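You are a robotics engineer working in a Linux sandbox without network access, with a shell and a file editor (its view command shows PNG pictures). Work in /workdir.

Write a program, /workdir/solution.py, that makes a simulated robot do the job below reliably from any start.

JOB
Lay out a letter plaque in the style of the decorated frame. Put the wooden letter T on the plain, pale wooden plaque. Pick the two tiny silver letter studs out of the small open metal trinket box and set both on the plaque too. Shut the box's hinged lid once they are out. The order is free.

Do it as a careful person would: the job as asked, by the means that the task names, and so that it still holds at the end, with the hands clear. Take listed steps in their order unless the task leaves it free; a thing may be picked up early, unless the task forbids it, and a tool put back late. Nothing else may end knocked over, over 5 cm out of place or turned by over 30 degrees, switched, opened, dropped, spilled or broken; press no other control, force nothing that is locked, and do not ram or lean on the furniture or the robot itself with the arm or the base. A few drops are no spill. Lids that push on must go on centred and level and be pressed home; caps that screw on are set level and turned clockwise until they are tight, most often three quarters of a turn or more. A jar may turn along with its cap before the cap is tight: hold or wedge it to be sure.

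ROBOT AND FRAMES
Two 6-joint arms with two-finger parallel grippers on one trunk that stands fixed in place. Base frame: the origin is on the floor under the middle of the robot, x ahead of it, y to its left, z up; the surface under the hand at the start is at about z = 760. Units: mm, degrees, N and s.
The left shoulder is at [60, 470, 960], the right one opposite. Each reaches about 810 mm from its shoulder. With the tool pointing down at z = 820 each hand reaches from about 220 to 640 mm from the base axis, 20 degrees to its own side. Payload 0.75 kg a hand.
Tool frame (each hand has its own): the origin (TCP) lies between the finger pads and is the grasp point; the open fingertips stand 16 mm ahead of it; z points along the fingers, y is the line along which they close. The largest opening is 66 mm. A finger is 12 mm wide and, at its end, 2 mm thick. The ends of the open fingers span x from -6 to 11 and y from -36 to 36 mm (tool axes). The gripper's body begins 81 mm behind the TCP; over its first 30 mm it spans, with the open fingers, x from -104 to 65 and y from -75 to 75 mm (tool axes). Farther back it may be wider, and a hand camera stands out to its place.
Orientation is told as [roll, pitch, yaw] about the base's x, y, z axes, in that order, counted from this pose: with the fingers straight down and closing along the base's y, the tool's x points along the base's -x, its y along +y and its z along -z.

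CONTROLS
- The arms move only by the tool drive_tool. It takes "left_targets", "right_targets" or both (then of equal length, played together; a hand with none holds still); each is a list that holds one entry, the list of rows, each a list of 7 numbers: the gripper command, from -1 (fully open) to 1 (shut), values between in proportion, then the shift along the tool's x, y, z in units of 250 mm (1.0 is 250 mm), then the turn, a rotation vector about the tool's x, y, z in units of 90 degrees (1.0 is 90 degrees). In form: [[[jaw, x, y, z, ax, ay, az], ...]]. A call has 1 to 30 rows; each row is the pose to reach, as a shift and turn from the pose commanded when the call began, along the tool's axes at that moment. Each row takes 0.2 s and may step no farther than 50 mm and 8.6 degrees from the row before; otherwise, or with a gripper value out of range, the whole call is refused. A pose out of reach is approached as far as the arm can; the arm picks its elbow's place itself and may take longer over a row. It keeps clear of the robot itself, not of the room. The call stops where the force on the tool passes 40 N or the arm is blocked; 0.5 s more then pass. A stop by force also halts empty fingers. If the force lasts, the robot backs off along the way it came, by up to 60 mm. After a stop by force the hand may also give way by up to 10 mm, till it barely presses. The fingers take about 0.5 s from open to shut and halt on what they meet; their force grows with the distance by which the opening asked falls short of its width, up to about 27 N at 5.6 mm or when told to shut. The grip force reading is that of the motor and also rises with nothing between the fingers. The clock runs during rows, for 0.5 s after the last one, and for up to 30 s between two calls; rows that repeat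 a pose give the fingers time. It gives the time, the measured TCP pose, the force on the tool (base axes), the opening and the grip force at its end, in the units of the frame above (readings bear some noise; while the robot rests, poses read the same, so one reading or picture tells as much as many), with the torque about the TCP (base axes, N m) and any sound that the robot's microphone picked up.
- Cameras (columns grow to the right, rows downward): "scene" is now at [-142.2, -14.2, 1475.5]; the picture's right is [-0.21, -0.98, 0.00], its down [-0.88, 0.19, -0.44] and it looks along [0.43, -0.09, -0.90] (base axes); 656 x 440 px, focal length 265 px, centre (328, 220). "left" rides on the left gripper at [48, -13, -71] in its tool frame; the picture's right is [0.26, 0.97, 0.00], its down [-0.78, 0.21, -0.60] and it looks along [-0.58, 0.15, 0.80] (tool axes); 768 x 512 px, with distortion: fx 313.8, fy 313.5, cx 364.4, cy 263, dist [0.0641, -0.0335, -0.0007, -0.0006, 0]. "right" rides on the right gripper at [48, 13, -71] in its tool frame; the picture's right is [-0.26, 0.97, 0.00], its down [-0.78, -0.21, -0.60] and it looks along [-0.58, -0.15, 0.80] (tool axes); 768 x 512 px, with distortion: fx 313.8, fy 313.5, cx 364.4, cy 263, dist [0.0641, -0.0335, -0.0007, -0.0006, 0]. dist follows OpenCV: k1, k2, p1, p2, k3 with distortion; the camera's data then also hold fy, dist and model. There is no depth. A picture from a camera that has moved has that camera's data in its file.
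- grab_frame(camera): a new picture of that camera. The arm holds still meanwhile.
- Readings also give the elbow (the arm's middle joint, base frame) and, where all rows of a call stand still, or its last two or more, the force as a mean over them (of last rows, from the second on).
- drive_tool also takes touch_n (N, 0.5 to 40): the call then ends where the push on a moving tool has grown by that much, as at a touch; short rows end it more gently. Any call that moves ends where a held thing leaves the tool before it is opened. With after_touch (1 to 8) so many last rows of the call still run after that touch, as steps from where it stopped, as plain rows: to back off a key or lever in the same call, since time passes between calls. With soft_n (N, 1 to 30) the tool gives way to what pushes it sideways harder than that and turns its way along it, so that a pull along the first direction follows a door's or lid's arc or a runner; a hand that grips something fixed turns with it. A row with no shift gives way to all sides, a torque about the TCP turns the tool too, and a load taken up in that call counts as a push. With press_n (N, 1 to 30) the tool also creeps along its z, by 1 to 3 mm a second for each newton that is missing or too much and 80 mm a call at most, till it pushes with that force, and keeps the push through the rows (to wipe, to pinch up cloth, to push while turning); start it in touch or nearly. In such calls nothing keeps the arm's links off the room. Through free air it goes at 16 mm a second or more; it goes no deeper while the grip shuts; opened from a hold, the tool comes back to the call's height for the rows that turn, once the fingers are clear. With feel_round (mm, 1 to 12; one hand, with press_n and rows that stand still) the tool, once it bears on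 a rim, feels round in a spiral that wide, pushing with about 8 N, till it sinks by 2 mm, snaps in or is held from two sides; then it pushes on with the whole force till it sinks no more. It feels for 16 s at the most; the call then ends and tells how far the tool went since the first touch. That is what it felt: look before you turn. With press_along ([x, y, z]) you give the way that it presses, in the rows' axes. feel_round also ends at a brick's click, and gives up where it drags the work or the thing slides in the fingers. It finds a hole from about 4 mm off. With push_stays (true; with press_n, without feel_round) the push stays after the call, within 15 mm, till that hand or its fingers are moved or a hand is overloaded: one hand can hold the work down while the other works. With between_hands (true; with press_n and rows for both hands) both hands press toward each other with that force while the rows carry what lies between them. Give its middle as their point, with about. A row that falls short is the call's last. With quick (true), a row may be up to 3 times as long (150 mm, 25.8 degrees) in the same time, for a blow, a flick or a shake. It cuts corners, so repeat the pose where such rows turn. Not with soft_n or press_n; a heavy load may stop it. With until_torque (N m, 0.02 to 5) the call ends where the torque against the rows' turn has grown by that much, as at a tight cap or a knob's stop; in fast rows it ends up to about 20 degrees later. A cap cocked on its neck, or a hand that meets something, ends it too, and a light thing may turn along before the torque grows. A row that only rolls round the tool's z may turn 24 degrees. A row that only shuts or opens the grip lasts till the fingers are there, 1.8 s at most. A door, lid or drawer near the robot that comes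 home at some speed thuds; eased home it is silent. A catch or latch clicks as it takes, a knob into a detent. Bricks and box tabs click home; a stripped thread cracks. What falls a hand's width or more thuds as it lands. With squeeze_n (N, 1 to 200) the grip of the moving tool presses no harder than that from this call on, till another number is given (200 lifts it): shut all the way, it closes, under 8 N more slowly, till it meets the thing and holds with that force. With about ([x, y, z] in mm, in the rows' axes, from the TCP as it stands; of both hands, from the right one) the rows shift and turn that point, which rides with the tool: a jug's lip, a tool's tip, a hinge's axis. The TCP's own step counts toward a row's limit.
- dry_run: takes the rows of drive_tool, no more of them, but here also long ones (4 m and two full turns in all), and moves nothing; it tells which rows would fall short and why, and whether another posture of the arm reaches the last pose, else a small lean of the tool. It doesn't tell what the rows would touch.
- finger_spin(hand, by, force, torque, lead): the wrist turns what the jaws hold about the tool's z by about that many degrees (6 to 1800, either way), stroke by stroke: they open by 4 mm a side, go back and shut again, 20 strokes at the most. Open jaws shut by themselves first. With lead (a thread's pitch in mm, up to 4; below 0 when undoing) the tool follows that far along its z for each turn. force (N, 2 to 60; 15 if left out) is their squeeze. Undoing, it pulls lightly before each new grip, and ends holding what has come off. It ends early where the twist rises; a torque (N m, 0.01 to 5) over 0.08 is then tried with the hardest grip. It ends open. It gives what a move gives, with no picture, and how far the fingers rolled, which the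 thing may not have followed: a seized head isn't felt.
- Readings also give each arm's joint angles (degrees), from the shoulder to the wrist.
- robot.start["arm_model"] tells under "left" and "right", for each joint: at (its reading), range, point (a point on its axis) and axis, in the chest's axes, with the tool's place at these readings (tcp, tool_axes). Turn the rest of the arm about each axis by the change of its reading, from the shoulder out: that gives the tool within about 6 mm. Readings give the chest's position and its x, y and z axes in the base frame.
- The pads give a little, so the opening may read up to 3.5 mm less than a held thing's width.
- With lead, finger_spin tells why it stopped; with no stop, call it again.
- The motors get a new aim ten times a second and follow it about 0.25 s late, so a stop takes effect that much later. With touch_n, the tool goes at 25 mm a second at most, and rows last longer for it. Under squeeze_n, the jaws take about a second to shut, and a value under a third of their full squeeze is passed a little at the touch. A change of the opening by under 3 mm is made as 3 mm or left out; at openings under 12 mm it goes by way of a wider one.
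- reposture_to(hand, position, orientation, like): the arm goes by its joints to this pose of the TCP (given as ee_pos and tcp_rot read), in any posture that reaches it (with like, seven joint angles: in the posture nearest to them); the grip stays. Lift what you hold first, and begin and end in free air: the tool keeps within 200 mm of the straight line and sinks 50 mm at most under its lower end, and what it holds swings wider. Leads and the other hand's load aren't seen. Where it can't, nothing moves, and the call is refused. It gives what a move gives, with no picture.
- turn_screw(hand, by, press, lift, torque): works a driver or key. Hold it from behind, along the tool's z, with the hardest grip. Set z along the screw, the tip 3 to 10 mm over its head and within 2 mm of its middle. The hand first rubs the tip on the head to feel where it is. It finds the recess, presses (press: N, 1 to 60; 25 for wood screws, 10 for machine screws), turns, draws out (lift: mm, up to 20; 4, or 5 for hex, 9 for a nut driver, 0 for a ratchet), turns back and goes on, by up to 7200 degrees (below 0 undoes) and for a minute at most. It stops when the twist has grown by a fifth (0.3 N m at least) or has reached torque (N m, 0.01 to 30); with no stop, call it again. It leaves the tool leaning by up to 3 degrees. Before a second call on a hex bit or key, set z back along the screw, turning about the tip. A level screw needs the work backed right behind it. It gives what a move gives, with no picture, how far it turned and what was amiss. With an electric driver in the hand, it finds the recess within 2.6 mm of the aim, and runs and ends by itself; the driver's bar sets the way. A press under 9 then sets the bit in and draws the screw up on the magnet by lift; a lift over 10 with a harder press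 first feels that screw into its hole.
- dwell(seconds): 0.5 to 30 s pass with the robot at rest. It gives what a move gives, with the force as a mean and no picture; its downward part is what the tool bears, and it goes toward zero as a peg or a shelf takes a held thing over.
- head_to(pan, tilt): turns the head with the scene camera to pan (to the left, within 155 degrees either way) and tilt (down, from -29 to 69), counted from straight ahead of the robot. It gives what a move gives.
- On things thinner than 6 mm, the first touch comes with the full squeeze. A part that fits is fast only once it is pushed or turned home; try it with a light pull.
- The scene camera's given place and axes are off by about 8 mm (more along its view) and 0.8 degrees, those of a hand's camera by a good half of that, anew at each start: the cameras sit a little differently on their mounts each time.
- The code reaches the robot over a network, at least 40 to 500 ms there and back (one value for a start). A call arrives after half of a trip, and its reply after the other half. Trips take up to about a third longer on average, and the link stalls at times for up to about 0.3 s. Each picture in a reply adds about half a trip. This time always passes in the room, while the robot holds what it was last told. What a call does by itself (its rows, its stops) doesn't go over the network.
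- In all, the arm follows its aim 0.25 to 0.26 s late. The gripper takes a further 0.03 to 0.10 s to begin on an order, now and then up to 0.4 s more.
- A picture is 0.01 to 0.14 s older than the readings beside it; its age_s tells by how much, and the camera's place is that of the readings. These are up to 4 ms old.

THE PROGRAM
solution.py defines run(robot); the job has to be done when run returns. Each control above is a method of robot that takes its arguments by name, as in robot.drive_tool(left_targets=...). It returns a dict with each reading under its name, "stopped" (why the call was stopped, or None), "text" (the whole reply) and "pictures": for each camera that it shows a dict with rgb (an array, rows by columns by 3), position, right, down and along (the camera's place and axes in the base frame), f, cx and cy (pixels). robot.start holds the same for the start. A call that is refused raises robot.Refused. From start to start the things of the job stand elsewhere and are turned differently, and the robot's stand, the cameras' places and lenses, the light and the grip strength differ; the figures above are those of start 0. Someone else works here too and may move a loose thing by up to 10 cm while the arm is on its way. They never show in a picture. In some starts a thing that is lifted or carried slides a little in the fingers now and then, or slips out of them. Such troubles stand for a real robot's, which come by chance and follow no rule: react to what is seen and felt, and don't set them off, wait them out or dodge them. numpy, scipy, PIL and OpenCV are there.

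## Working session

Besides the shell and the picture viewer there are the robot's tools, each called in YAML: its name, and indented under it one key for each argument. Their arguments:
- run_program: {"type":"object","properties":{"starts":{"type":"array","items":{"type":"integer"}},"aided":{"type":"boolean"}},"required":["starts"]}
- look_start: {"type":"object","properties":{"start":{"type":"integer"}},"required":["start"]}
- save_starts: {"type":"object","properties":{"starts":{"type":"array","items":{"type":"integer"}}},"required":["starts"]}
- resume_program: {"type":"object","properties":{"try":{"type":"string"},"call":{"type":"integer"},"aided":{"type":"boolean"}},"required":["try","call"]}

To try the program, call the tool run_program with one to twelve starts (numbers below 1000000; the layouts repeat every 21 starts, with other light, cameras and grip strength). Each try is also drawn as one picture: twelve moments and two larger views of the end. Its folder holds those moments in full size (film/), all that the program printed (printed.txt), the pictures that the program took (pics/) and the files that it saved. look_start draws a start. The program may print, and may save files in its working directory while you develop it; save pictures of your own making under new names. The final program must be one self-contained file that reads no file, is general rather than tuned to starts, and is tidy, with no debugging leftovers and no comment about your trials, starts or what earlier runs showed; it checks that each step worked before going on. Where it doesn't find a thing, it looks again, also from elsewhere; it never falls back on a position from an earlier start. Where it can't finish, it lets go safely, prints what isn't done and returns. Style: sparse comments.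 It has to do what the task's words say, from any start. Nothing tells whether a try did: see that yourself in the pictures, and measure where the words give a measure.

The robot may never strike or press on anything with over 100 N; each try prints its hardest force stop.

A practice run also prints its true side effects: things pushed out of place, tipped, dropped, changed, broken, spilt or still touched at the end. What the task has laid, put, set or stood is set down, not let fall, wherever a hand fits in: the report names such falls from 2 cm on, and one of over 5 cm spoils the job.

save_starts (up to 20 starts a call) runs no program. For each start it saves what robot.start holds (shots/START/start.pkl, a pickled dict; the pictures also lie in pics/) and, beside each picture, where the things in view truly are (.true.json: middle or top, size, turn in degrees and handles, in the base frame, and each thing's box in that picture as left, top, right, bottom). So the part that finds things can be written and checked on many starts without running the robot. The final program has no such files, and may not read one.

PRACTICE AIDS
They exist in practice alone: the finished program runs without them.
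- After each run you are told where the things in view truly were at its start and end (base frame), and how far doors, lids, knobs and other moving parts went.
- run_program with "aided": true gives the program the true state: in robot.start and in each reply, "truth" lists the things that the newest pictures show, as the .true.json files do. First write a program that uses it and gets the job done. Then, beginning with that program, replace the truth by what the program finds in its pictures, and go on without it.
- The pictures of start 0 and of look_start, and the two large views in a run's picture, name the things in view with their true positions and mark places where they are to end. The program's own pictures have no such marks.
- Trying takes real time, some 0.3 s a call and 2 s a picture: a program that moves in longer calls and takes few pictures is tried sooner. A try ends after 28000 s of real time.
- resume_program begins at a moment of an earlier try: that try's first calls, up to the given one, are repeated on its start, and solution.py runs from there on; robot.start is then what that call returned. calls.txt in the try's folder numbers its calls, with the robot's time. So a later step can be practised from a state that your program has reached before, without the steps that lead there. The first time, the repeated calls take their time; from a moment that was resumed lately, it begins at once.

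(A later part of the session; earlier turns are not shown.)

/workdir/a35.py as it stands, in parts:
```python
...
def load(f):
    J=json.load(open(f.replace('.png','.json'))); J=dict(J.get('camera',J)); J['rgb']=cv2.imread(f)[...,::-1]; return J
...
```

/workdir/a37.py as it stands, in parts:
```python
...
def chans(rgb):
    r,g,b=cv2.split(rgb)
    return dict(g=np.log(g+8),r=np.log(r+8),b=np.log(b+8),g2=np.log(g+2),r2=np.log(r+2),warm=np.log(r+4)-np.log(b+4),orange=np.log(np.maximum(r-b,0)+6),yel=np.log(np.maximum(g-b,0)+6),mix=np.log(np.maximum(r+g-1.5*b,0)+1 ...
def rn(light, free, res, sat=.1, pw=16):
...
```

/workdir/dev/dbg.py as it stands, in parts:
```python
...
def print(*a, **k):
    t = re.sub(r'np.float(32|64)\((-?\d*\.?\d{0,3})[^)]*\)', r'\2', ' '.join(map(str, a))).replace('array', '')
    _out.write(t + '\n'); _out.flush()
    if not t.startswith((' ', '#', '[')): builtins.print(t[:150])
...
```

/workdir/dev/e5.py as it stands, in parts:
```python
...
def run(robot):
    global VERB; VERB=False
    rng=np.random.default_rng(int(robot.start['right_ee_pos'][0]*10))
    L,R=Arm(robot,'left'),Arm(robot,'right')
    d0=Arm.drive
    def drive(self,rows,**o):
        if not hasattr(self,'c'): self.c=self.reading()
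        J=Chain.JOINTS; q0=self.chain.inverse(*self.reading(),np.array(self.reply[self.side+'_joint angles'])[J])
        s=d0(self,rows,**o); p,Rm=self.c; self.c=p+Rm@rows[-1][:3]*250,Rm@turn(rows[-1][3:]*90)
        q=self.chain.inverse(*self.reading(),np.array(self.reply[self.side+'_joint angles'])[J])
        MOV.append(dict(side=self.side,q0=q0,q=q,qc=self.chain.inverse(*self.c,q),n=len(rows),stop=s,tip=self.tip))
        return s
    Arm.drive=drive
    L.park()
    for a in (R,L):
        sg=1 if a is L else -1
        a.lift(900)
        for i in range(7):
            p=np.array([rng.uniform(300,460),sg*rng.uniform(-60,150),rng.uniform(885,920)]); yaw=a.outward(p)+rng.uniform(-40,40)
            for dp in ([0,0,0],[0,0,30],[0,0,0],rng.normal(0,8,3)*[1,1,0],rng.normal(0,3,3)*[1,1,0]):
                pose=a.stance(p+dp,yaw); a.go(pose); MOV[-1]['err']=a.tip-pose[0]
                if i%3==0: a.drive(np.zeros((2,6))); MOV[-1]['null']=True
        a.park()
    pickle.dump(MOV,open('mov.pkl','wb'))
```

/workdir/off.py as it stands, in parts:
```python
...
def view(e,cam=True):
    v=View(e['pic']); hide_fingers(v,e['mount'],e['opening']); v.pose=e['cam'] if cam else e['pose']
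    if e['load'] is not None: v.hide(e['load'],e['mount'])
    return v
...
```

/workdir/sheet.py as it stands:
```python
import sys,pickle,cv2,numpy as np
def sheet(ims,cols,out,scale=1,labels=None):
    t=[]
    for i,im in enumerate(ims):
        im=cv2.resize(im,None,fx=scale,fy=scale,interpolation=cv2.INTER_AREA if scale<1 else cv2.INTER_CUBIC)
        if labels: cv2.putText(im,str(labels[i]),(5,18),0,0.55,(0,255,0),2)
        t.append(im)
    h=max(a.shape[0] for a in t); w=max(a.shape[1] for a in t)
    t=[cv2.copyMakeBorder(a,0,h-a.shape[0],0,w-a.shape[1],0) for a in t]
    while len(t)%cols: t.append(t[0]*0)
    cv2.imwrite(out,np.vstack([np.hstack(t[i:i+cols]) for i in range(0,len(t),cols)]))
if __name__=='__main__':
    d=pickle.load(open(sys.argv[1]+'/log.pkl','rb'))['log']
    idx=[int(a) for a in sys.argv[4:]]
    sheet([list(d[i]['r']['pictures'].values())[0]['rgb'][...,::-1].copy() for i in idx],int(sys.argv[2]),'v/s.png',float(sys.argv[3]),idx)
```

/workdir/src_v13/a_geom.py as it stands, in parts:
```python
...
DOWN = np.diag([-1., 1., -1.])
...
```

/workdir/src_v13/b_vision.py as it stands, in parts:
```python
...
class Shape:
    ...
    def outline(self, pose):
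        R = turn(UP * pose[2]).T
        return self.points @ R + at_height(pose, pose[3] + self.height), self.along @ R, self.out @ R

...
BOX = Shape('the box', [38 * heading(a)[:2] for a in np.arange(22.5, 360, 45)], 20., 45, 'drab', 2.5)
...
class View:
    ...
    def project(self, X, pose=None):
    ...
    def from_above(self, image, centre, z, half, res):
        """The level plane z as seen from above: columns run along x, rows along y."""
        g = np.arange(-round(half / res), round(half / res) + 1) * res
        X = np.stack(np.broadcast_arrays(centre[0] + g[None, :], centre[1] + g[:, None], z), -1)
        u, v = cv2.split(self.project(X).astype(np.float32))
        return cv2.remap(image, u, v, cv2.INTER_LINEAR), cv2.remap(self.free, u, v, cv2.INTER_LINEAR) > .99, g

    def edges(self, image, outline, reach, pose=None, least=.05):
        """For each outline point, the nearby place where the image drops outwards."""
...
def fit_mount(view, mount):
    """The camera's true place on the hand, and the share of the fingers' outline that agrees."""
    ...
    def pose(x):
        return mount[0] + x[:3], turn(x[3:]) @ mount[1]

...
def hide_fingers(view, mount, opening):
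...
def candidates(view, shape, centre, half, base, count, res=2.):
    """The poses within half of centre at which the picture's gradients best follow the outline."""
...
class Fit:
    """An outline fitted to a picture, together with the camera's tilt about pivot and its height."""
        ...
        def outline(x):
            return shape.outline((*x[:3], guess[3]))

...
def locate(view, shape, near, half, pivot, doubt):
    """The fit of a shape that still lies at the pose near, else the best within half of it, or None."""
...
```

```bash
cd /workdir && for f in a35.py a36.py a37.py a38.py ends.py lastpics.py summ.py; do echo "=== $f"; cat $f; done; ls runs | tail -25; ls dev
```

```text
=== a35.py
exec(open('off.py').read())
import json
def load(f):
    J=json.load(open(f.replace('.png','.json'))); J=dict(J.get('camera',J)); J['rgb']=cv2.imread(f)[...,::-1]; return J
if __name__=='__main__':
    F=sorted(glob.glob('runs/025_start435/pics/*_scene.png'))[1:]
    ims=[]
    for f in F[:4]:
        v=View(load(f)); im=v.rgb.astype(np.uint8)[...,::-1].copy()
        for sh,col in ((PLAQUE,(255,0,0)),(LETTER,(0,255,0)),(BOX,(255,255,0))):
            for k,g in enumerate(candidates(v,sh,(400,0),400,TABLE,3,2.5)):
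                fit=Fit(v,sh,g,v.pose[0],STEADY,(3,2,2)); print(f[-13:],sh.name,k,g[:3],fit.pose[:3],round(fit.match,2),round(fit.seen,2))
                u=v.project(sh.outline(fit.pose)[0]); cv2.polylines(im,[u.round().astype(np.int32)],True,col,1); cv2.putText(im,str(k),tuple(u[0].astype(int).tolist()),0,.5,col,1)
        ims.append(im)
    sheet(ims[2:3],1,'v/s.png',2)
=== a36.py
exec(open('a35.py').read().split("if __name__")[0])
import re
from multiprocessing import Pool
cv2.setNumThreads(1)
NAMES={'wooden plaque':PLAQUE,'wooden letter T':LETTER,'trinket box':BOX}
def layout(n):
    out={}
    for m in (n%21,n%21+21):
        for f in glob.glob(f'shots/{m}/**/*.true.json',recursive=True):
            J=json.load(open(f)); J=J if isinstance(J,list) else [v for v in J.values() if isinstance(v,list)][0]
            for t in J:
                if t['name'] in NAMES: out[t['name']]=np.array(t['centre'])
    return out
def job(d):
    n=int(re.search(r'start(\d+)',d).group(1)); T=layout(n)
    F=sorted(glob.glob(d+'/pics/*_scene.png'))
    if len(F)<2: return None
    v=View(load(F[1])); res={}
    if abs(v.pose[1][2,2]+np.sin(np.radians(52)))>.03: return None
    for name,sh in NAMES.items():
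        rows=[]
        for k,g in enumerate(candidates(v,sh,(400,0),400,TABLE,8,2.5)):
            f=Fit(v,sh,g,v.pose[0],STEADY,(3,2,2))
            X,_,out=sh.outline(f.pose); ins=np.median([v.sample(v.rgb[...,c],v.project(X-(4 if sh is LETTER else 10)*out)) for c in range(3)],1)
            outs=np.median([v.sample(v.rgb[...,c],v.project(X+8*out)) for c in range(3)],1)
            rows.append((k,gap(f.pose,T[name])<42,f.match,f.seen,*f.pose[:2],*ins,*outs,*(f.pose[:2]-T[name][:2])))
        res[name]=np.array(rows,float)
    return d,res
if __name__=='__main__':
    D=[d for d in sorted(glob.glob('runs/0*')) if d[5:8]>='012']
    seen={}
    for d in D: seen.setdefault(d.split('_')[1],d)
    with Pool(2) as p: R=[r for r in p.map(job,list(seen.values())) if r]
    pickle.dump(R,open('v/a36.pkl','wb'))
    print(len(R))
    for name in NAMES:
        rk=[int(np.argmax(r[name][:,1])) if r[name][:,1].any() else 9 for d,r in R]
        tm=np.array([r[name][r[name][:,1]>0,2].max(initial=0) for d,r in R]); fm=np.array([r[name][r[name][:,1]==0,2].max() for d,r in R])
        print(name,'coarse rank',np.bincount(rk),'true match min',np.sort(tm)[:4],'false max',np.sort(fm)[-4:],'margin',np.sort(tm-fm)[:5])
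=== a37.py
exec(open('a35.py').read().split("if __name__")[0])
from multiprocessing import Pool
cv2.setNumThreads(1)
def chans(rgb):
    r,g,b=cv2.split(rgb)
    return dict(g=np.log(g+8),r=np.log(r+8),b=np.log(b+8),g2=np.log(g+2),r2=np.log(r+2),warm=np.log(r+4)-np.log(b+4),orange=np.log(np.maximum(r-b,0)+6),yel=np.log(np.maximum(g-b,0)+6),mix=np.log(np.maximum(r+g-1.5*b,0)+10))
def rn(light, free, res, sat=.1, pw=16):
    light = cv2.GaussianBlur(light, (0, 0), .75 / res)
    dx, dy = (cv2.Sobel(light, cv2.CV_32F, i, 1 - i, scale=.125 / res) for i in (1, 0))
    slope, agree, seen = np.hypot(dx, dy) + 1e-6, 0., 0.
    for a in range(0, 360, 10):
        out = heading(a)[:2].astype(np.float32)
        rise = dx * out[0] + dy * out[1]
        vote = np.clip(rise / sat, 0, 1) * (rise / slope) ** pw * free
        sh=[-np.round(out[::-1] * r / res).astype(int) for r in (5.5, 6, 6.5, 7)]
        agree = agree + np.max([np.roll(vote,s,(0,1)) for s in sh],0); seen = seen + np.max([np.roll(free,s,(0,1)) for s in sh],0)
    return cv2.GaussianBlur(agree / np.maximum(seen, 28),(0,0),1)
def patch(f):
    v=View(load(f)); b=locate(v,BOX,np.array([395,-101,22.,760]),60,v.pose[0],np.diag([5.,5,6])**2)
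    if b is None: return
    v.pose=b.camera; c=b.pose[:2]+D
    rgb,free,g=v.from_above(v.rgb,c,762.5,20,.5); return rgb,free.astype(np.float32)
D=np.array([-52.,28])
if __name__=='__main__':
    ims=[];labs=[];P=[]
    for f in sorted(glob.glob('runs/025_start430/pics/*_right.png')):
        k=int(f.split('/')[-1][:3])
        if k in (171,173,185,187,220,222,232,234,275,278,280,323,325,327,473,488,490,492,494):
            p=patch(f)
            if p is None: continue
            P.append((k,p)); ims.append(np.clip(p[0][...,::-1]*2,0,255).astype(np.uint8)); labs.append(k)
            print(k,{n:round(float(rn(c,p[1],.5)[16:-16,16:-16].max()),2) for n,c in chans(p[0]).items()})
    pickle.dump(P,open('v/a37.pkl','wb')); sheet(ims,7,'v/s.png',2.5,labs)
=== a38.py
from a37 import *
def peaks(score,g,centre,half):
    score=score*(np.hypot(g[:, None], g[None, :]) < half); out=[]
    while score.max()>.3 and len(out)<8:
        i, j = np.unravel_index(score.argmax(), score.shape)
        out.append((np.array([centre[0] + g[j], centre[1] + g[i]]),score[i,j],i,j))
        score[np.hypot(g[:, None] - g[i], g[None, :] - g[j]) < 11] = 0
    return out
items=[]
for run,i,e in logs('0[12][0-9]_*'):
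    if not e.get('truth') or run<'012' or run[:3] in('016','017','018','019'): continue
    for c,h,b,r in e.get('studs',[]):
        if b==760 and (run!='012_start12' or i<70) and (run!='012_start7' or i<70): items.append((run,i,e,c,h,r))
def job(it):
    run,i,e,c,h,r=it; v=view(e)
    st=[np.array(t['centre']) for t in e['truth'] if t['name']=='letter stud']
    rgb, free, g = v.from_above(v.rgb, c, 762.5, h + 12, .5); free=free.astype(np.float32)
    C=chans(rgb); C['yel+g']=(C['yel']+C['g'])/1.5; C['yel+r']=(C['yel']+C['r'])/1.5; out={}
    for n in ('g','yel','yel+g','orange'):
        rows=[]
        for p,q,a,b in peaks(rn(C[n],free,.5),g,c,h):
            d=np.hypot(g[:, None] - g[a], g[None, :] - g[b]); ratio=np.median(rgb[d<5.5][:,1])/(np.median(rgb[(d>8)&(d<11)][:,1])+1)
            near=[s for s in st if gap(p,s)<15]
            rows.append((q,ratio,(1 if near[0][2]<764 else 2) if near else 0,*p))
        out[n]=rows
    return run,i,h,out
if __name__=='__main__':
    with Pool(2) as p: R=p.map(job,items)
    pickle.dump(R,open('v/a38.pkl','wb'))
    for n in R[0][3]:
        T=sorted((round(float(max(x for x in o[n] if x[2]==1)[0]),2),round(float(max(x for x in o[n] if x[2]==1)[1]),2)) for r,i,h,o in R if any(x[2]==1 for x in o[n]))
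        F=sorted(((round(float(x[0]),2),round(float(x[1]),2),r[-7:],i) for r,i,h,o in R for x in o[n] if x[2]==0),reverse=True)
        print(n,'true',len(T),T[:9],'max ratio',max(t[1] for t in T)); print('   false',F[:5]); print('   false, not paler',[f for f in F if f[1]<1.0][:9])
    for k,p in pickle.load(open('v/a37.pkl','rb')):
        C=chans(p[0]); print(k,round(float(rn((C['yel']+C['g'])/1.5,p[1],.5)[16:-16,16:-16].max()),2),end='; ')
=== ends.py
import sys,numpy as np
exec(open('src/a_geom.py').read()+open('src/b_vision.py').read())
def check(n,T,P,*S):
    T=np.array([T[0],T[1],T[2]+90,772.]); P=np.array([*P,760.])
    c=[at_height(T,0)+turn(UP*T[2])@np.r_[k,0] for k in LETTER.corners]
    print(n,'T in by %.0f'%min(PLAQUE.inside(P,p) for p in c),'| studs in by',[round(PLAQUE.inside(P,s)-6.5) for s in S],'off T',[round(-LETTER.inside(T,s)-6.5) for s in S],'apart',round(gap(*S)-13))
if __name__=='__main__':
    check(431,(461,-34,177),(460,-33,-3),(426,-29),(497,-20))
    check(437,(339,14,0),(338,10,0),(308,12),(366,9))
    check(438,(395,57,157),(393,61,-23),(367,76),(428,44))
    check(439,(359,-15,143),(370,-23,-37),(394,-41),(404,-14))
    check(440,(340,-18,-33),(350,-24,146),(366,-40),(390,-28))
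    check(420,(370,34,-139),(371,34,41),(346,22),(386,72))
    check(421,(439,-69,50),(437,-65,-131),(462,-52),(424,-94))
    check(422,(483,22,55),(481,24,55),(439,0),(469,0))
    check(423,(341,86,53),(338,88,53),(325,57),(367,111))
    check(424,(367,35,-174),(366,41,6),(332,40),(334,63))
    check(425,(335,71,-81),(334,74,-81),(335,41),(319,101))
    check(426,(284,38,164),(283,40,-16),(252,49),(310,35))
=== lastpics.py
import sys,glob,cv2
from sheet import sheet
D=sorted(d for p in sys.argv[1:] for d in glob.glob('runs/'+p))
sheet([cv2.imread(sorted(glob.glob(d+'/pics/*_right.png'))[-1])[20:330,150:600] for d in D],4,'v/s.png',.8,[d[-3:] for d in D])
=== summ.py
import sys,glob,re,numpy as np
for f in sorted(glob.glob(f'runs/{sys.argv[1]}/dbg.txt')):
    L=open(f).read().split('\n'); out=[]
    for l in L:
        if l.startswith(' touch'): out.append('t'+' '.join(l.split()[1:2])+'/'+l.replace(']','').split()[-1])
        elif l.startswith(' grip 0'): out.append('g'+l.split()[3])
        elif l.startswith(('Setb','INJ','PLAN','STOP','Done','Not','Clear')): out.append('<'+l[:46]+'>')
    F=[int(m.group(1)) for l in L for m in [re.search(r' F (\d+)',l)] if m]
    print(f.split('/')[1],'Fmax',max(F),*out)
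    import pickle
    Lg=pickle.load(open(f.replace('dbg.txt','log.pkl'),'rb'))['log']; tr=Lg[-1]['truth']
    if tr:
        P=[t for t in tr if t['name']=='wooden plaque']
        if P:
            a=np.radians(P[0]['yaw']); R=np.array([[np.cos(a),np.sin(a)],[-np.sin(a),np.cos(a)]])
            print('    end:',*[f"{t['name'][-4:]}{(R@(np.array(t['centre'])-P[0]['centre'])[:2]).round().astype(int)} z{t['centre'][2]:.0f} tilt{t.get('tilt')}" for t in tr if t['name'] in('letter stud','wooden letter T')])
022_start221
023_start18
023_start19
023_start20
024_start420
024_start421
024_start422
024_start423
024_start424
024_start425
024_start426
024_start431
024_start437
024_start438
024_start439
024_start440
025_start427
025_start428
025_start429
025_start430
025_start432
025_start433
025_start434
025_start435
025_start436
base.py
dbg.py
e1.py
e2.py
e3.py
e4.py
e5.py
e_force.py
inject.py
inject2.py
inject3.py
inject4.py
inject5.py
kin.py
onlyT.py
vis0.py
vis1.py
```

```bash
cd /workdir && python lastpics.py '025_*' && ls -la v/s.png
```

```text
-rw-r--r-- 1 agent agent 1111743 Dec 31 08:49 v/s.png
```

View /workdir/v/s.png

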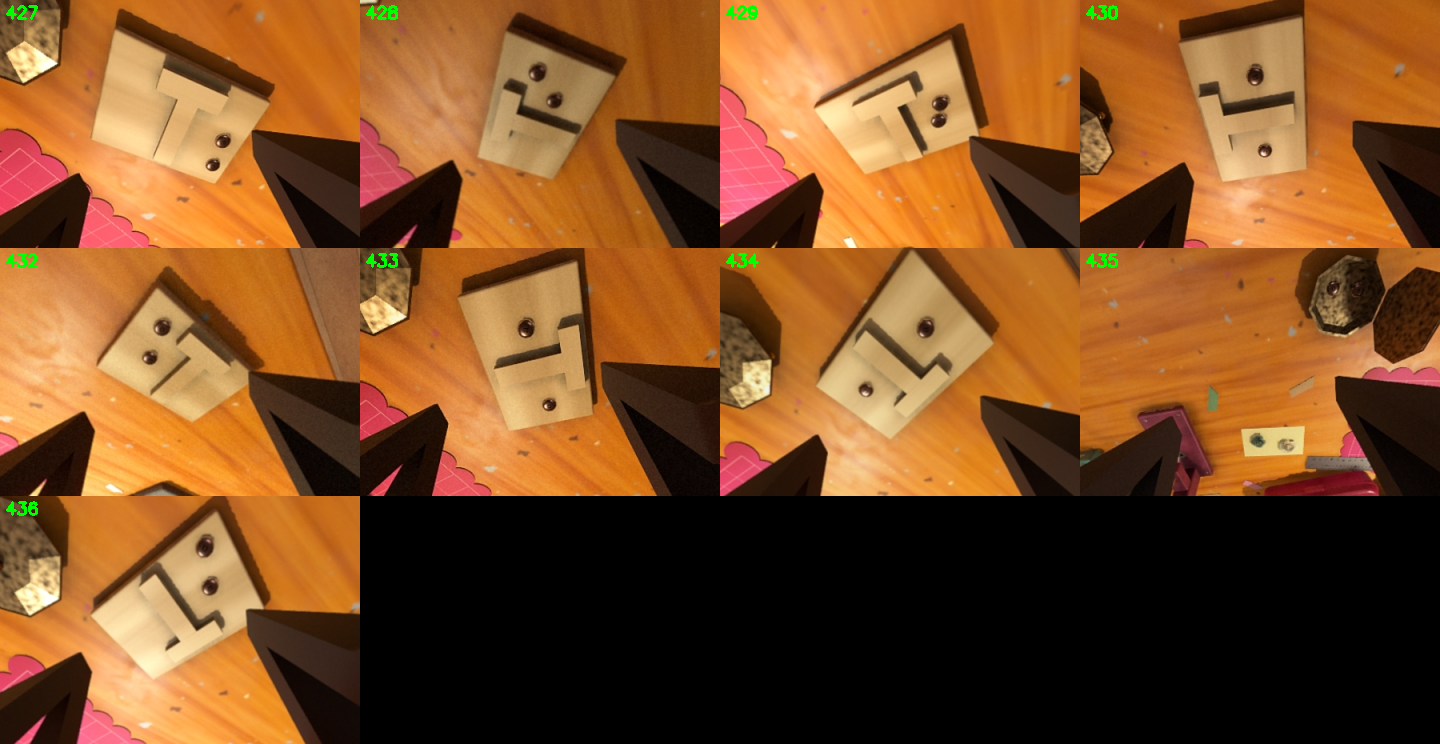

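```bash
cd /workdir && cat runs/025_start428/printed.txt; ls runs/025_start428/pics | grep png | tr '\n' ' '; sed -n 125,150p runs/025_start428/calls.txt | cut -c1-200; cat sheet.py off.py; python - <<'P'
import cv2,glob
from sheet import sheet
F=[f for f in sorted(glob.glob('runs/025_start428/pics/*_right.png')) if 125<=int(f.split('/')[-1][:3])<=165]
sheet([cv2.imread(f) for f in F],3,'v/s.png',.66,[f.split('/')[-1][:3] for f in F])
P
```

```text
Setback: the box is not where it was
Done.
000_left.png 000_right.png 000_scene.png 008_scene.png 010_scene.png 012_scene.png 016_right.png 017_right.png 021_right.png 024_right.png 029_scene.png 033_left.png 034_left.png 038_left.png 040_left.png 043_left.png 048_left.png 050_left.png 066_left.png 080_left.png 087_right.png 089_right.png 094_right.png 097_right.png 111_right.png 124_right.png 126_right.png 131_right.png 133_right.png 138_right.png 140_right.png 145_right.png 147_right.png 160_right.png 174_right.png 176_right.png 178_right.png 193_right.png 195_right.png 125 238.0 s drive_tool
126 239.4 s drive_tool
127 241.3 s drive_tool
128 243.2 s drive_tool
129 246.1 s drive_tool
130 248.7 s drive_tool
131 249.1 s grab_frame
132 251.0 s drive_tool
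133 252.6 s drive_tool
134 254.3 s drive_tool
135 255.8 s drive_tool
136 257.2 s drive_tool
137 258.7 s drive_tool
138 260.2 s drive_tool
139 262.0 s drive_tool
140 265.3 s drive_tool
141 267.4 s drive_tool
142 270.4 s drive_tool
143 270.8 s grab_frame
144 274.6 s drive_tool
145 274.9 s grab_frame
146 276.9 s drive_tool
147 277.3 s grab_frame
148 279.8 s drive_tool
149 282.8 s drive_tool
150 284.7 s drive_tool
import sys,pickle,cv2,numpy as np
def sheet(ims,cols,out,scale=1,labels=None):
    t=[]
    for i,im in enumerate(ims):
        im=cv2.resize(im,None,fx=scale,fy=scale,interpolation=cv2.INTER_AREA if scale<1 else cv2.INTER_CUBIC)
        if labels: cv2.putText(im,str(labels[i]),(5,18),0,0.55,(0,255,0),2)
        t.append(im)
    h=max(a.shape[0] for a in t); w=max(a.shape[1] for a in t)
    t=[cv2.copyMakeBorder(a,0,h-a.shape[0],0,w-a.shape[1],0) for a in t]
    while len(t)%cols: t.append(t[0]*0)
    cv2.imwrite(out,np.vstack([np.hstack(t[i:i+cols]) for i in range(0,len(t),cols)]))
if __name__=='__main__':
    d=pickle.load(open(sys.argv[1]+'/log.pkl','rb'))['log']
    idx=[int(a) for a in sys.argv[4:]]
    sheet([list(d[i]['r']['pictures'].values())[0]['rgb'][...,::-1].copy() for i in idx],int(sys.argv[2]),'v/s.png',float(sys.argv[3]),idx)
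import pickle,sys,glob,time
exec(open('src/a_geom.py').read()+open('src/b_vision.py').read())
from sheet import sheet
np.set_printoptions(suppress=True,precision=2,linewidth=200)
def view(e,cam=True):
    v=View(e['pic']); hide_fingers(v,e['mount'],e['opening']); v.pose=e['cam'] if cam else e['pose']
    if e['load'] is not None: v.hide(e['load'],e['mount'])
    return v
def logs(pat):
    for f in sorted(glob.glob(f'runs/{pat}/log.pkl')):
        for i,e in enumerate(pickle.load(open(f,'rb'))['log']): yield f.split('/')[1],i,e
def truth(e,name):
    """true things in the arm's frame, by way of the shape that was found"""
    ref=[t for t in e['truth'] if t['name']=={'PLAQUE':'wooden plaque','BOX':'trinket box','LETTER':'wooden letter T'}[e['shape']]][0]
    d=wrap(e['found'][2]-ref['yaw'],180) if e['shape']=='PLAQUE' else 0
    return [np.r_[e['found'][:2]+(turn(UP*d)@(np.array(t['centre'])-ref['centre']))[:2],t.get('yaw',0)+90+d,t['centre'][2]] for t in e['truth'] if t['name']==name]
```

View /workdir/v/s.png

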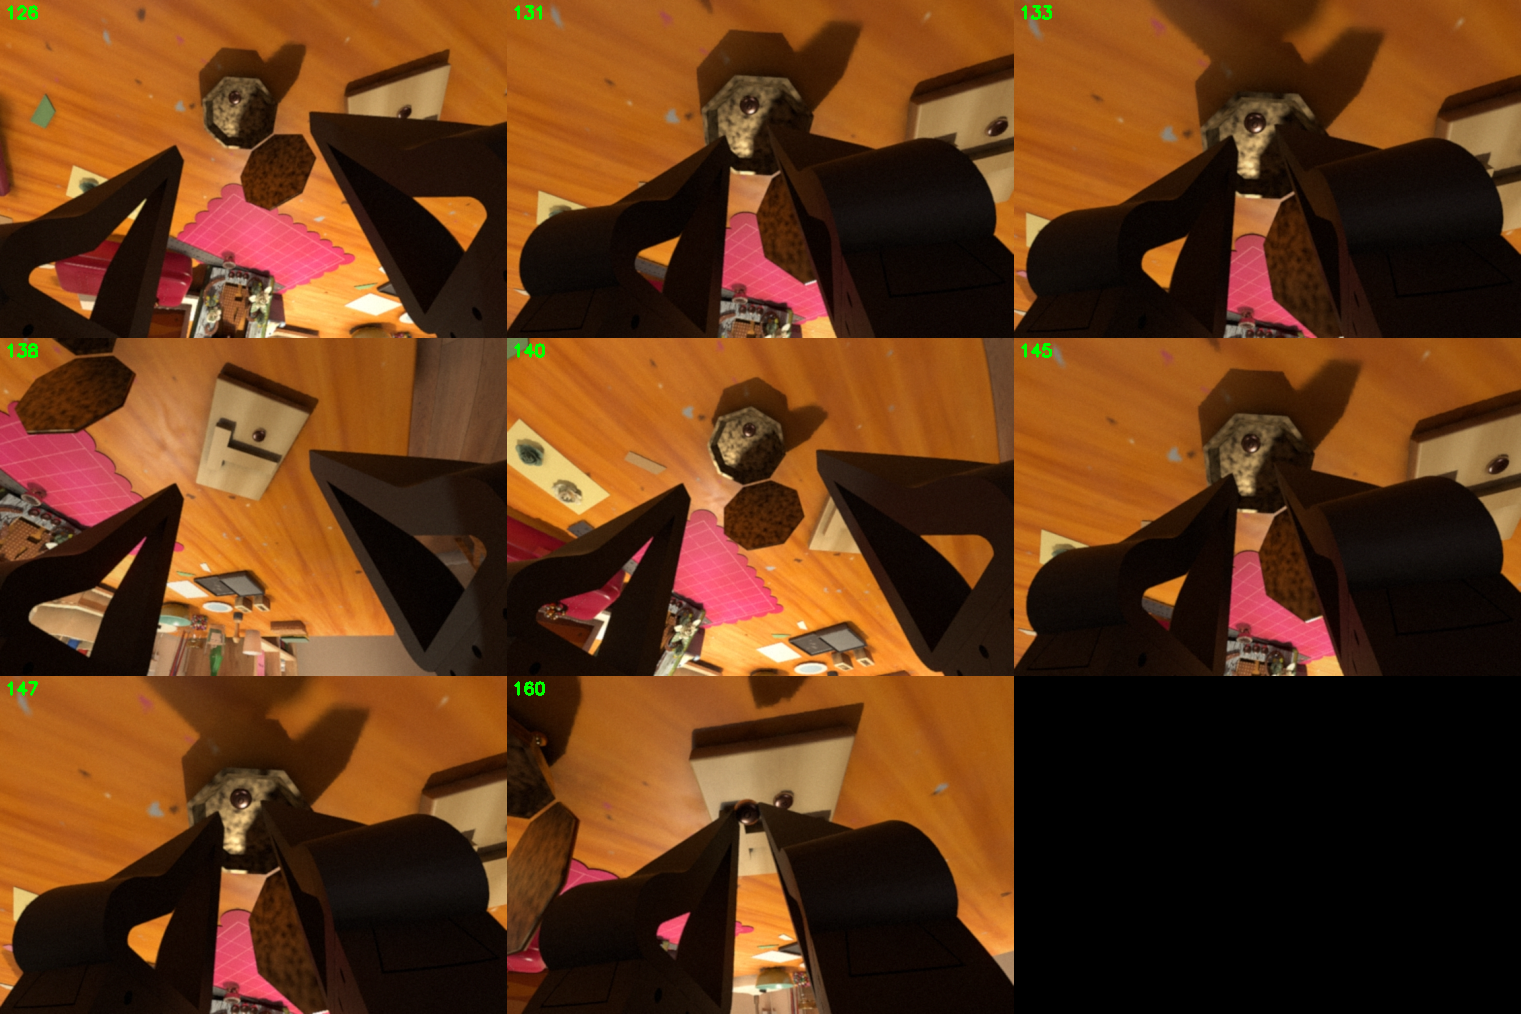

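```bash
cd /workdir && cat > a39.py <<'P'
exec(open('a35.py').read().split("if __name__")[0])
import json
d='runs/025_start428/pics/'
J=load(d+'016_right.png'); print(J.keys())
# nominal mount
import pickle
st=pickle.load(open('shots/8/start.pkl','rb'))
R=Rotation.from_euler('xyz',st['right_tcp_rot'],degrees=True).as_matrix()@DOWN; p=np.array(st['right_ee_pos']); eye,axes=View(st['pictures']['right']).pose
mount=(R.T@(eye-p),R.T@axes)
m2,share=fit_mount(View(J),mount); print(share)
ims=[]
for k in (126,131,133,145,147):
    v=View(load(d+'%03d_right.png'%k)); hide_fingers(v,m2,66 if k==126 else 21)
    Rt=v.pose[1]@mount[1].T; pt=v.pose[0]-Rt@mount[0]; v.pose=(pt+Rt@m2[0],Rt@m2[1])
    if k==126:
        near=pt.copy(); f=locate(v,BOX,np.array([pt[0],pt[1],0,760.]),130,pt,np.diag([5.,5,6])**2); box=f.pose
    fits=[Fit(v,BOX,g,pt,np.diag([5.,5,6])**2) for g in candidates(v,BOX,box,30,760,4)]
    f=max(fits,key=lambda f:f.score); print(k,f.pose,f.correction,round(f.match,2),round(f.seen,2),f.firm)
    im=v.rgb.astype(np.uint8)[...,::-1].copy()
    e,n,ok,seen=v.edges(v.drab,BOX.outline(f.pose),3,f.camera)
    u=v.project(BOX.outline(f.pose)[0],f.camera)
    big=cv2.resize(np.clip(im*1.6,0,255).astype(np.uint8)[80:330,250:520],None,fx=2.5,fy=2.5)
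    for a,b,o,s in zip(u,e,ok,seen):
        if s: cv2.circle(big,tuple(((b-[250,80])*2.5+.75).astype(int).tolist()),2,(0,255,0) if o and np.linalg.norm(a-b)<1.2 else (0,0,255),-1)
    ims.append(big)
    if k in(133,147):
        ims.append(cv2.cvtColor(cv2.resize(np.clip((v.drab+1)*200,0,255).astype(np.uint8)[80:330,250:520],None,fx=2.5,fy=2.5),cv2.COLOR_GRAY2BGR))
sheet([ims[i] for i in (2,3,5,6)],2,'v/s.png',1)
P
python a39.py
```

```text
dict_keys(['position', 'right', 'down', 'along', 'f', 'cx', 'cy', 'fy', 'dist', 'model', 'age_s', 'rgb'])
1.0
126 [488.4  -94.06  22.51 760.  ] [5.47 3.61 3.57] 0.9 1.0 True
131 [ 489.85 -100.2   -21.68  760.  ] [2.39 3.87 2.39] 0.73 0.67 True
133 [ 491.28 -100.46   23.02  760.  ] [2.18 1.72 0.9 ] 0.73 0.57 True
145 [491.71 -99.14  23.07 760.  ] [3.57 1.62 2.57] 0.75 0.68 True
147 [491.77 -99.68 -22.17 760.  ] [3.54 1.21 1.32] 0.79 0.58 True
```

View /workdir/v/s.png

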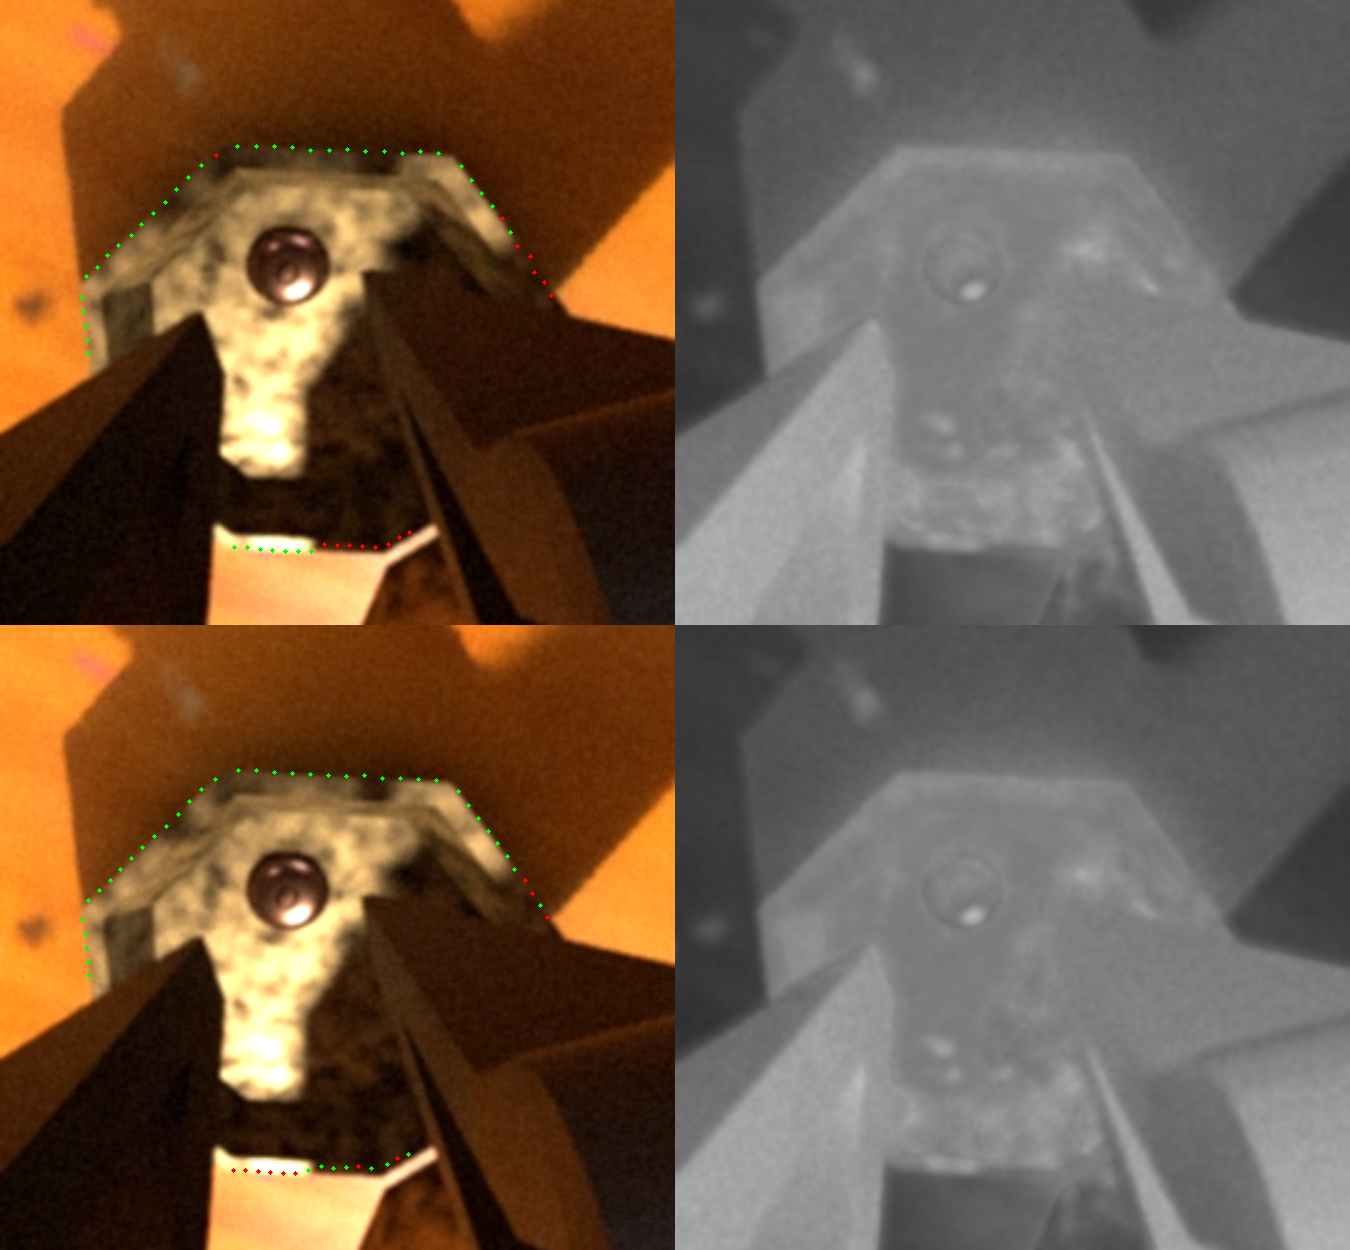

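```bash
cd /workdir && cat > a40.py <<'P'
from a37 import *
R=pickle.load(open('v/a38.pkl','rb'))
print(len(R), sorted(set(r[0] for r in R)))
L={}
def entry(run,i):
    if run not in L: L[run]=pickle.load(open(f'runs/{run}/log.pkl','rb'))['log']
    return L[run][i]
n=sys.argv[1]
F=sorted(((x[0],x[1],r,i,x[3],x[4],h) for r,i,h,o in R for x in o[n] if x[2]==0 and x[1]<1.0),reverse=True)[:40]
ims=[];labs=[]
for q,ratio,r,i,x,y,h in F:
    v=view(entry(r,i)); rgb,free,g=v.from_above(v.rgb,(x,y),762.5,20,.25)
    ims.append(np.clip(rgb[...,::-1]*1.3,0,255).astype(np.uint8)); labs.append(f'{q:.2f} {ratio:.2f} {r[:3]}/{r[9:]}')
sheet(ims,8,'v/s.png',1.1,labs)
P
python a40.py yel
```

```text
145 ['012_start12', '012_start7', '013_start11', '013_start12', '013_start7', '014_start11', '014_start3', '014_start7', '022_start18', '023_start18']
```

View /workdir/v/s.png

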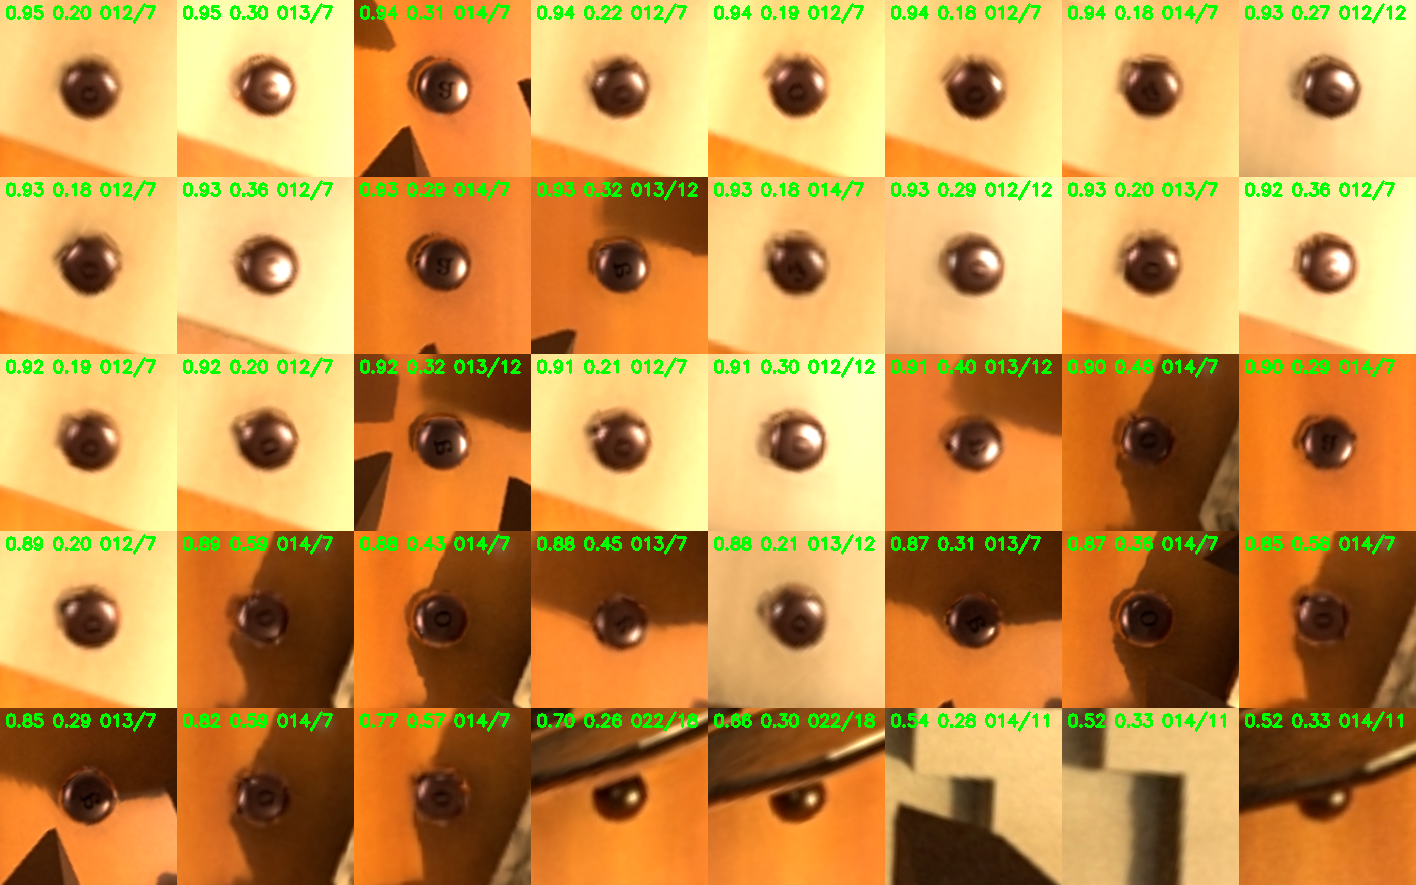

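```bash
cd /workdir && cat > a41.py <<'P'
from a37 import *
R=pickle.load(open('v/a38.pkl','rb'))
L={}
def entry(run,i):
    if run not in L: L[run]=pickle.load(open(f'runs/{run}/log.pkl','rb'))['log']
    return L[run][i]
F=sorted(((x[0],x[1],r,i,x[3],x[4],h) for r,i,h,o in R for x in o['yel'] if x[1]>=.85),reverse=True)[:24]
ims=[];labs=[]
for q,ratio,r,i,x,y,h in F:
    v=view(entry(r,i)); rgb,free,g=v.from_above(v.rgb,(x,y),762.5,20,.25)
    ims.append(np.clip(rgb[...,::-1]*1.3,0,255).astype(np.uint8)); labs.append(f'{q:.2f} {ratio:.2f} {r[:3]}/{r[9:]}')
g=np.arange(-40,41)*.5
for k,(rgb,free) in pickle.load(open('v/a37.pkl','rb')):
    s=rn(chans(rgb)['yel'],free,.5); s[:16]=0;s[-16:]=0;s[:,:16]=0;s[:,-16:]=0
    a,b=np.unravel_index(s.argmax(),s.shape); d=np.hypot(g[:, None] - g[a], g[None, :] - g[b])
    ratio=np.median(rgb[d<5.5][:,1])/(np.median(rgb[(d>8)&(d<11)][:,1])+1); rr=np.median(rgb[d<5.5][:,0])/(np.median(rgb[(d>8)&(d<11)][:,0])+1)
    ims.append(cv2.resize(np.clip(rgb[...,::-1]*2.5,0,255).astype(np.uint8),(161,161))); labs.append(f'{s.max():.2f} {ratio:.2f} r{rr:.2f}')
sheet(ims,8,'v/s.png',1.1,labs)
P
python a41.py
```

```text
(no output)
```

View /workdir/v/s.png

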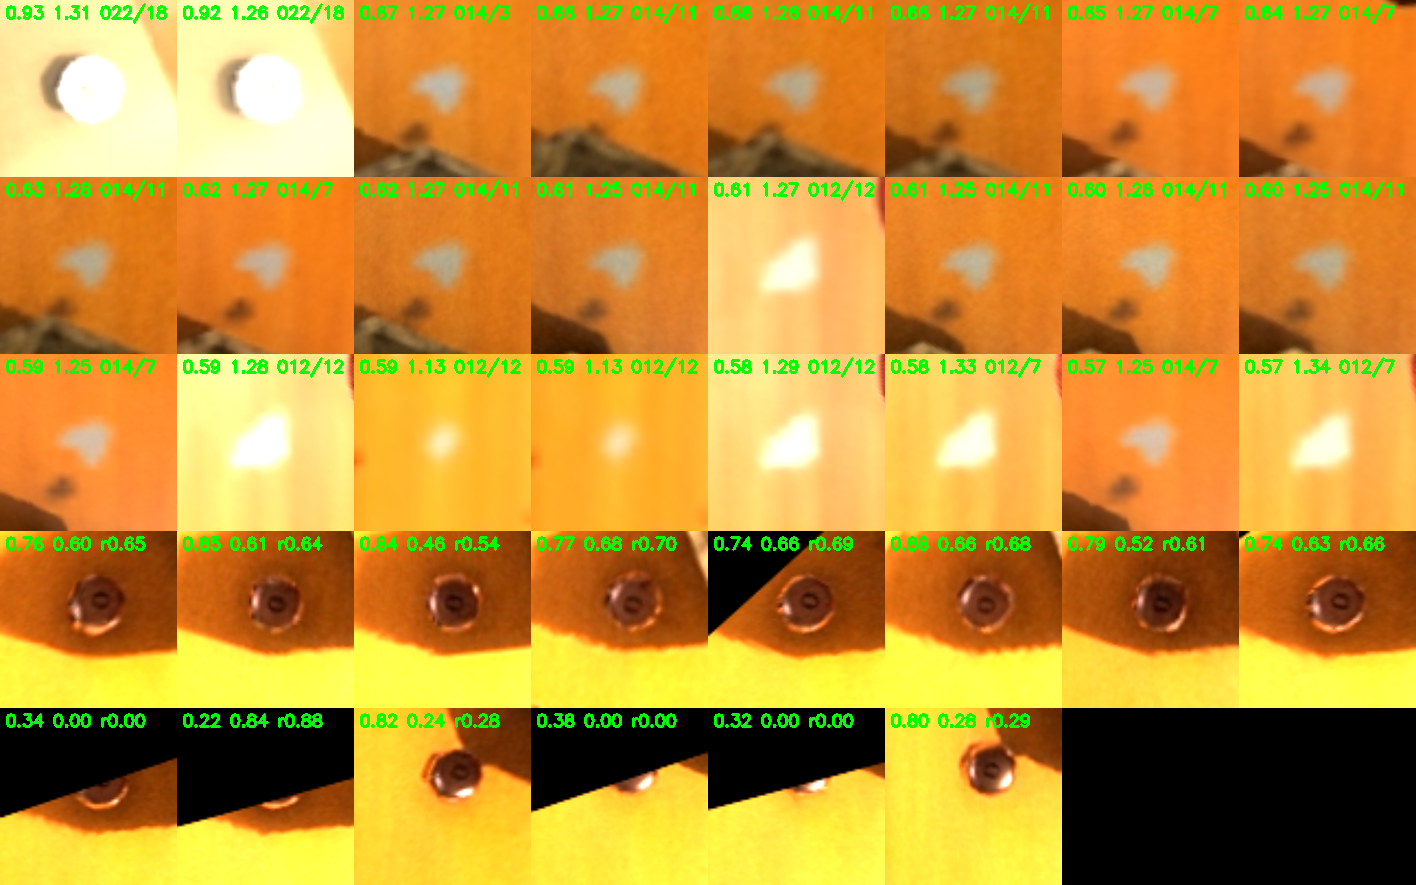

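```bash
cd /workdir && cat dev/dbg.py; ls runs/*/log.pkl | tr '\n' ' '
```

```text
# ---- debug harness
import pickle, time as _time
np.set_printoptions(suppress=True, precision=1, linewidth=200)
LOG = []
VERB = True
def _wrap():
    f0, s0, l0, t0, g0 = Arm.follow, Arm.see, Arm.look, Arm.touch, Arm.set_grip
    def follow(self, path, **o):
        r = f0(self, path, **o); tip, yaw, lean = self.pose
        if VERB: print(' mv', self.side[0], path[-1][0], round(float(wrap(path[-1][1]))), 'ln', round(float(np.linalg.norm(path[-1][2]))), 'err', tip - path[-1][0], 'rot', round(float(np.linalg.norm(rotvec(attitude(yaw, lean) @ attitude(*path[-1][1:]).T))), 1), 'F', round(float(np.linalg.norm(self.reply[self.side + '_wrist_force']))), 'w', self.opening, (r or '')[:150], 't', round(self.reply['clock']))
        return r
    def look(self):
        v = l0(self)
        LOG.append(dict(side=self.side, pic=self._pic, truth=self._truth, pose=v.pose, tool=self.tool(), mount=self.mount, opening=self.opening, load=self.load, doubt=self.doubt, view=v))
        return v
    def picture(self):
        r = self.robot.grab_frame(camera=self.side); self._pic = r['pictures'][self.side]; self._truth = r.get('truth')
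        return View(self._pic)
    def see(self, shape, near, half, **k):
        rise, tilt = self.shift[2], self.tilt
        r = s0(self, shape, near, half, **k); name = [n for n in ('PLAQUE', 'LETTER', 'BOX') if globals()[n].name == shape.name][0]
        LOG[-1].update(shape=name, found=r, near=near)
        if VERB: print('#%d see' % (len(LOG) - 1), name, r, 'corr', rotvec(self.tilt @ tilt.T)[:2], round(self.shift[2] - rise, 1), 'now', rotvec(self.tilt), round(self.shift[2], 1), 'sd', np.sqrt(np.diag(self.doubt)))
        return r
    def touch(self, pose, *a, **k):
        r = t0(self, pose, *a, **k)
        if VERB: print(' touch', round(r, 1), 'then', self.tip - pose[0])
        return r
    def set_grip(self, o):
        g0(self, o)
        if VERB: print(' grip', o, '->', self.opening, self.reply[self.side + '_gripper_force'], self.tip)
    Arm.follow, Arm.see, Arm.look, Arm.touch, Arm.set_grip, Arm.picture = follow, see, look, touch, set_grip, picture
_wrap()
import inspect as _i
def _drv(self, rows, _d=Arm.drive):
    r = _d(self, rows)
    if r: print('STOP', r)
    return r
Arm.drive = _drv
def find_studs(view, centre, half, base, _fs=find_studs, **k):
    r = _fs(view, centre, half, base, **k)
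    LOG[-1].setdefault('studs', []).append((centre, half, base, r))
    print(' studs', base, [p[:2] for p in r]); return r
_fl = find_lid
def find_lid(*a):
    r = _fl(*a); print(' lid', r); return r
_run = run
import builtins, re, sys, traceback
_out = open('dbg.txt', 'w')
def print(*a, **k):
    t = re.sub(r'np.float(32|64)\((-?\d*\.?\d{0,3})[^)]*\)', r'\2', ' '.join(map(str, a))).replace('array', '')
    _out.write(t + '\n'); _out.flush()
    if not t.startswith((' ', '#', '[')): builtins.print(t[:150])
def run(robot):
    try:
        _run(robot)
    except Exception:
        print(traceback.format_exc()); raise
    finally:
        for e in LOG:
            v = e.pop('view'); e['cam'] = v.pose
        pickle.dump(dict(start=robot.start, log=LOG), open('log.pkl', 'wb'))
runs/004_start0/log.pkl runs/005_start0/log.pkl runs/005_start1/log.pkl runs/005_start12/log.pkl runs/005_start15/log.pkl runs/005_start3/log.pkl runs/005_start8/log.pkl runs/007_start0/log.pkl runs/008_start0/log.pkl runs/008_start3/log.pkl runs/008_start8/log.pkl runs/009_start0/log.pkl runs/009_start12/log.pkl runs/010_start12/log.pkl runs/010_start15/log.pkl runs/010_start16/log.pkl runs/010_start2/log.pkl runs/012_start1/log.pkl runs/012_start12/log.pkl runs/012_start7/log.pkl runs/012_start9/log.pkl runs/013_start11/log.pkl runs/013_start12/log.pkl runs/013_start3/log.pkl runs/013_start7/log.pkl runs/014_start11/log.pkl runs/014_start12/log.pkl runs/014_start3/log.pkl runs/014_start7/log.pkl runs/016_start3/log.pkl runs/016_start4/log.pkl runs/016_start6/log.pkl runs/017_start3/log.pkl runs/017_start4/log.pkl runs/017_start6/log.pkl runs/018_start11/log.pkl runs/018_start13/log.pkl runs/018_start3/log.pkl runs/018_start4/log.pkl runs/019_start13/log.pkl runs/019_start14/log.pkl runs/019_start17/log.pkl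 runs/021_start221/log.pkl runs/022_start18/log.pkl runs/022_start19/log.pkl runs/022_start221/log.pkl runs/023_start18/log.pkl runs/023_start19/log.pkl runs/023_start20/log.pkl 
```

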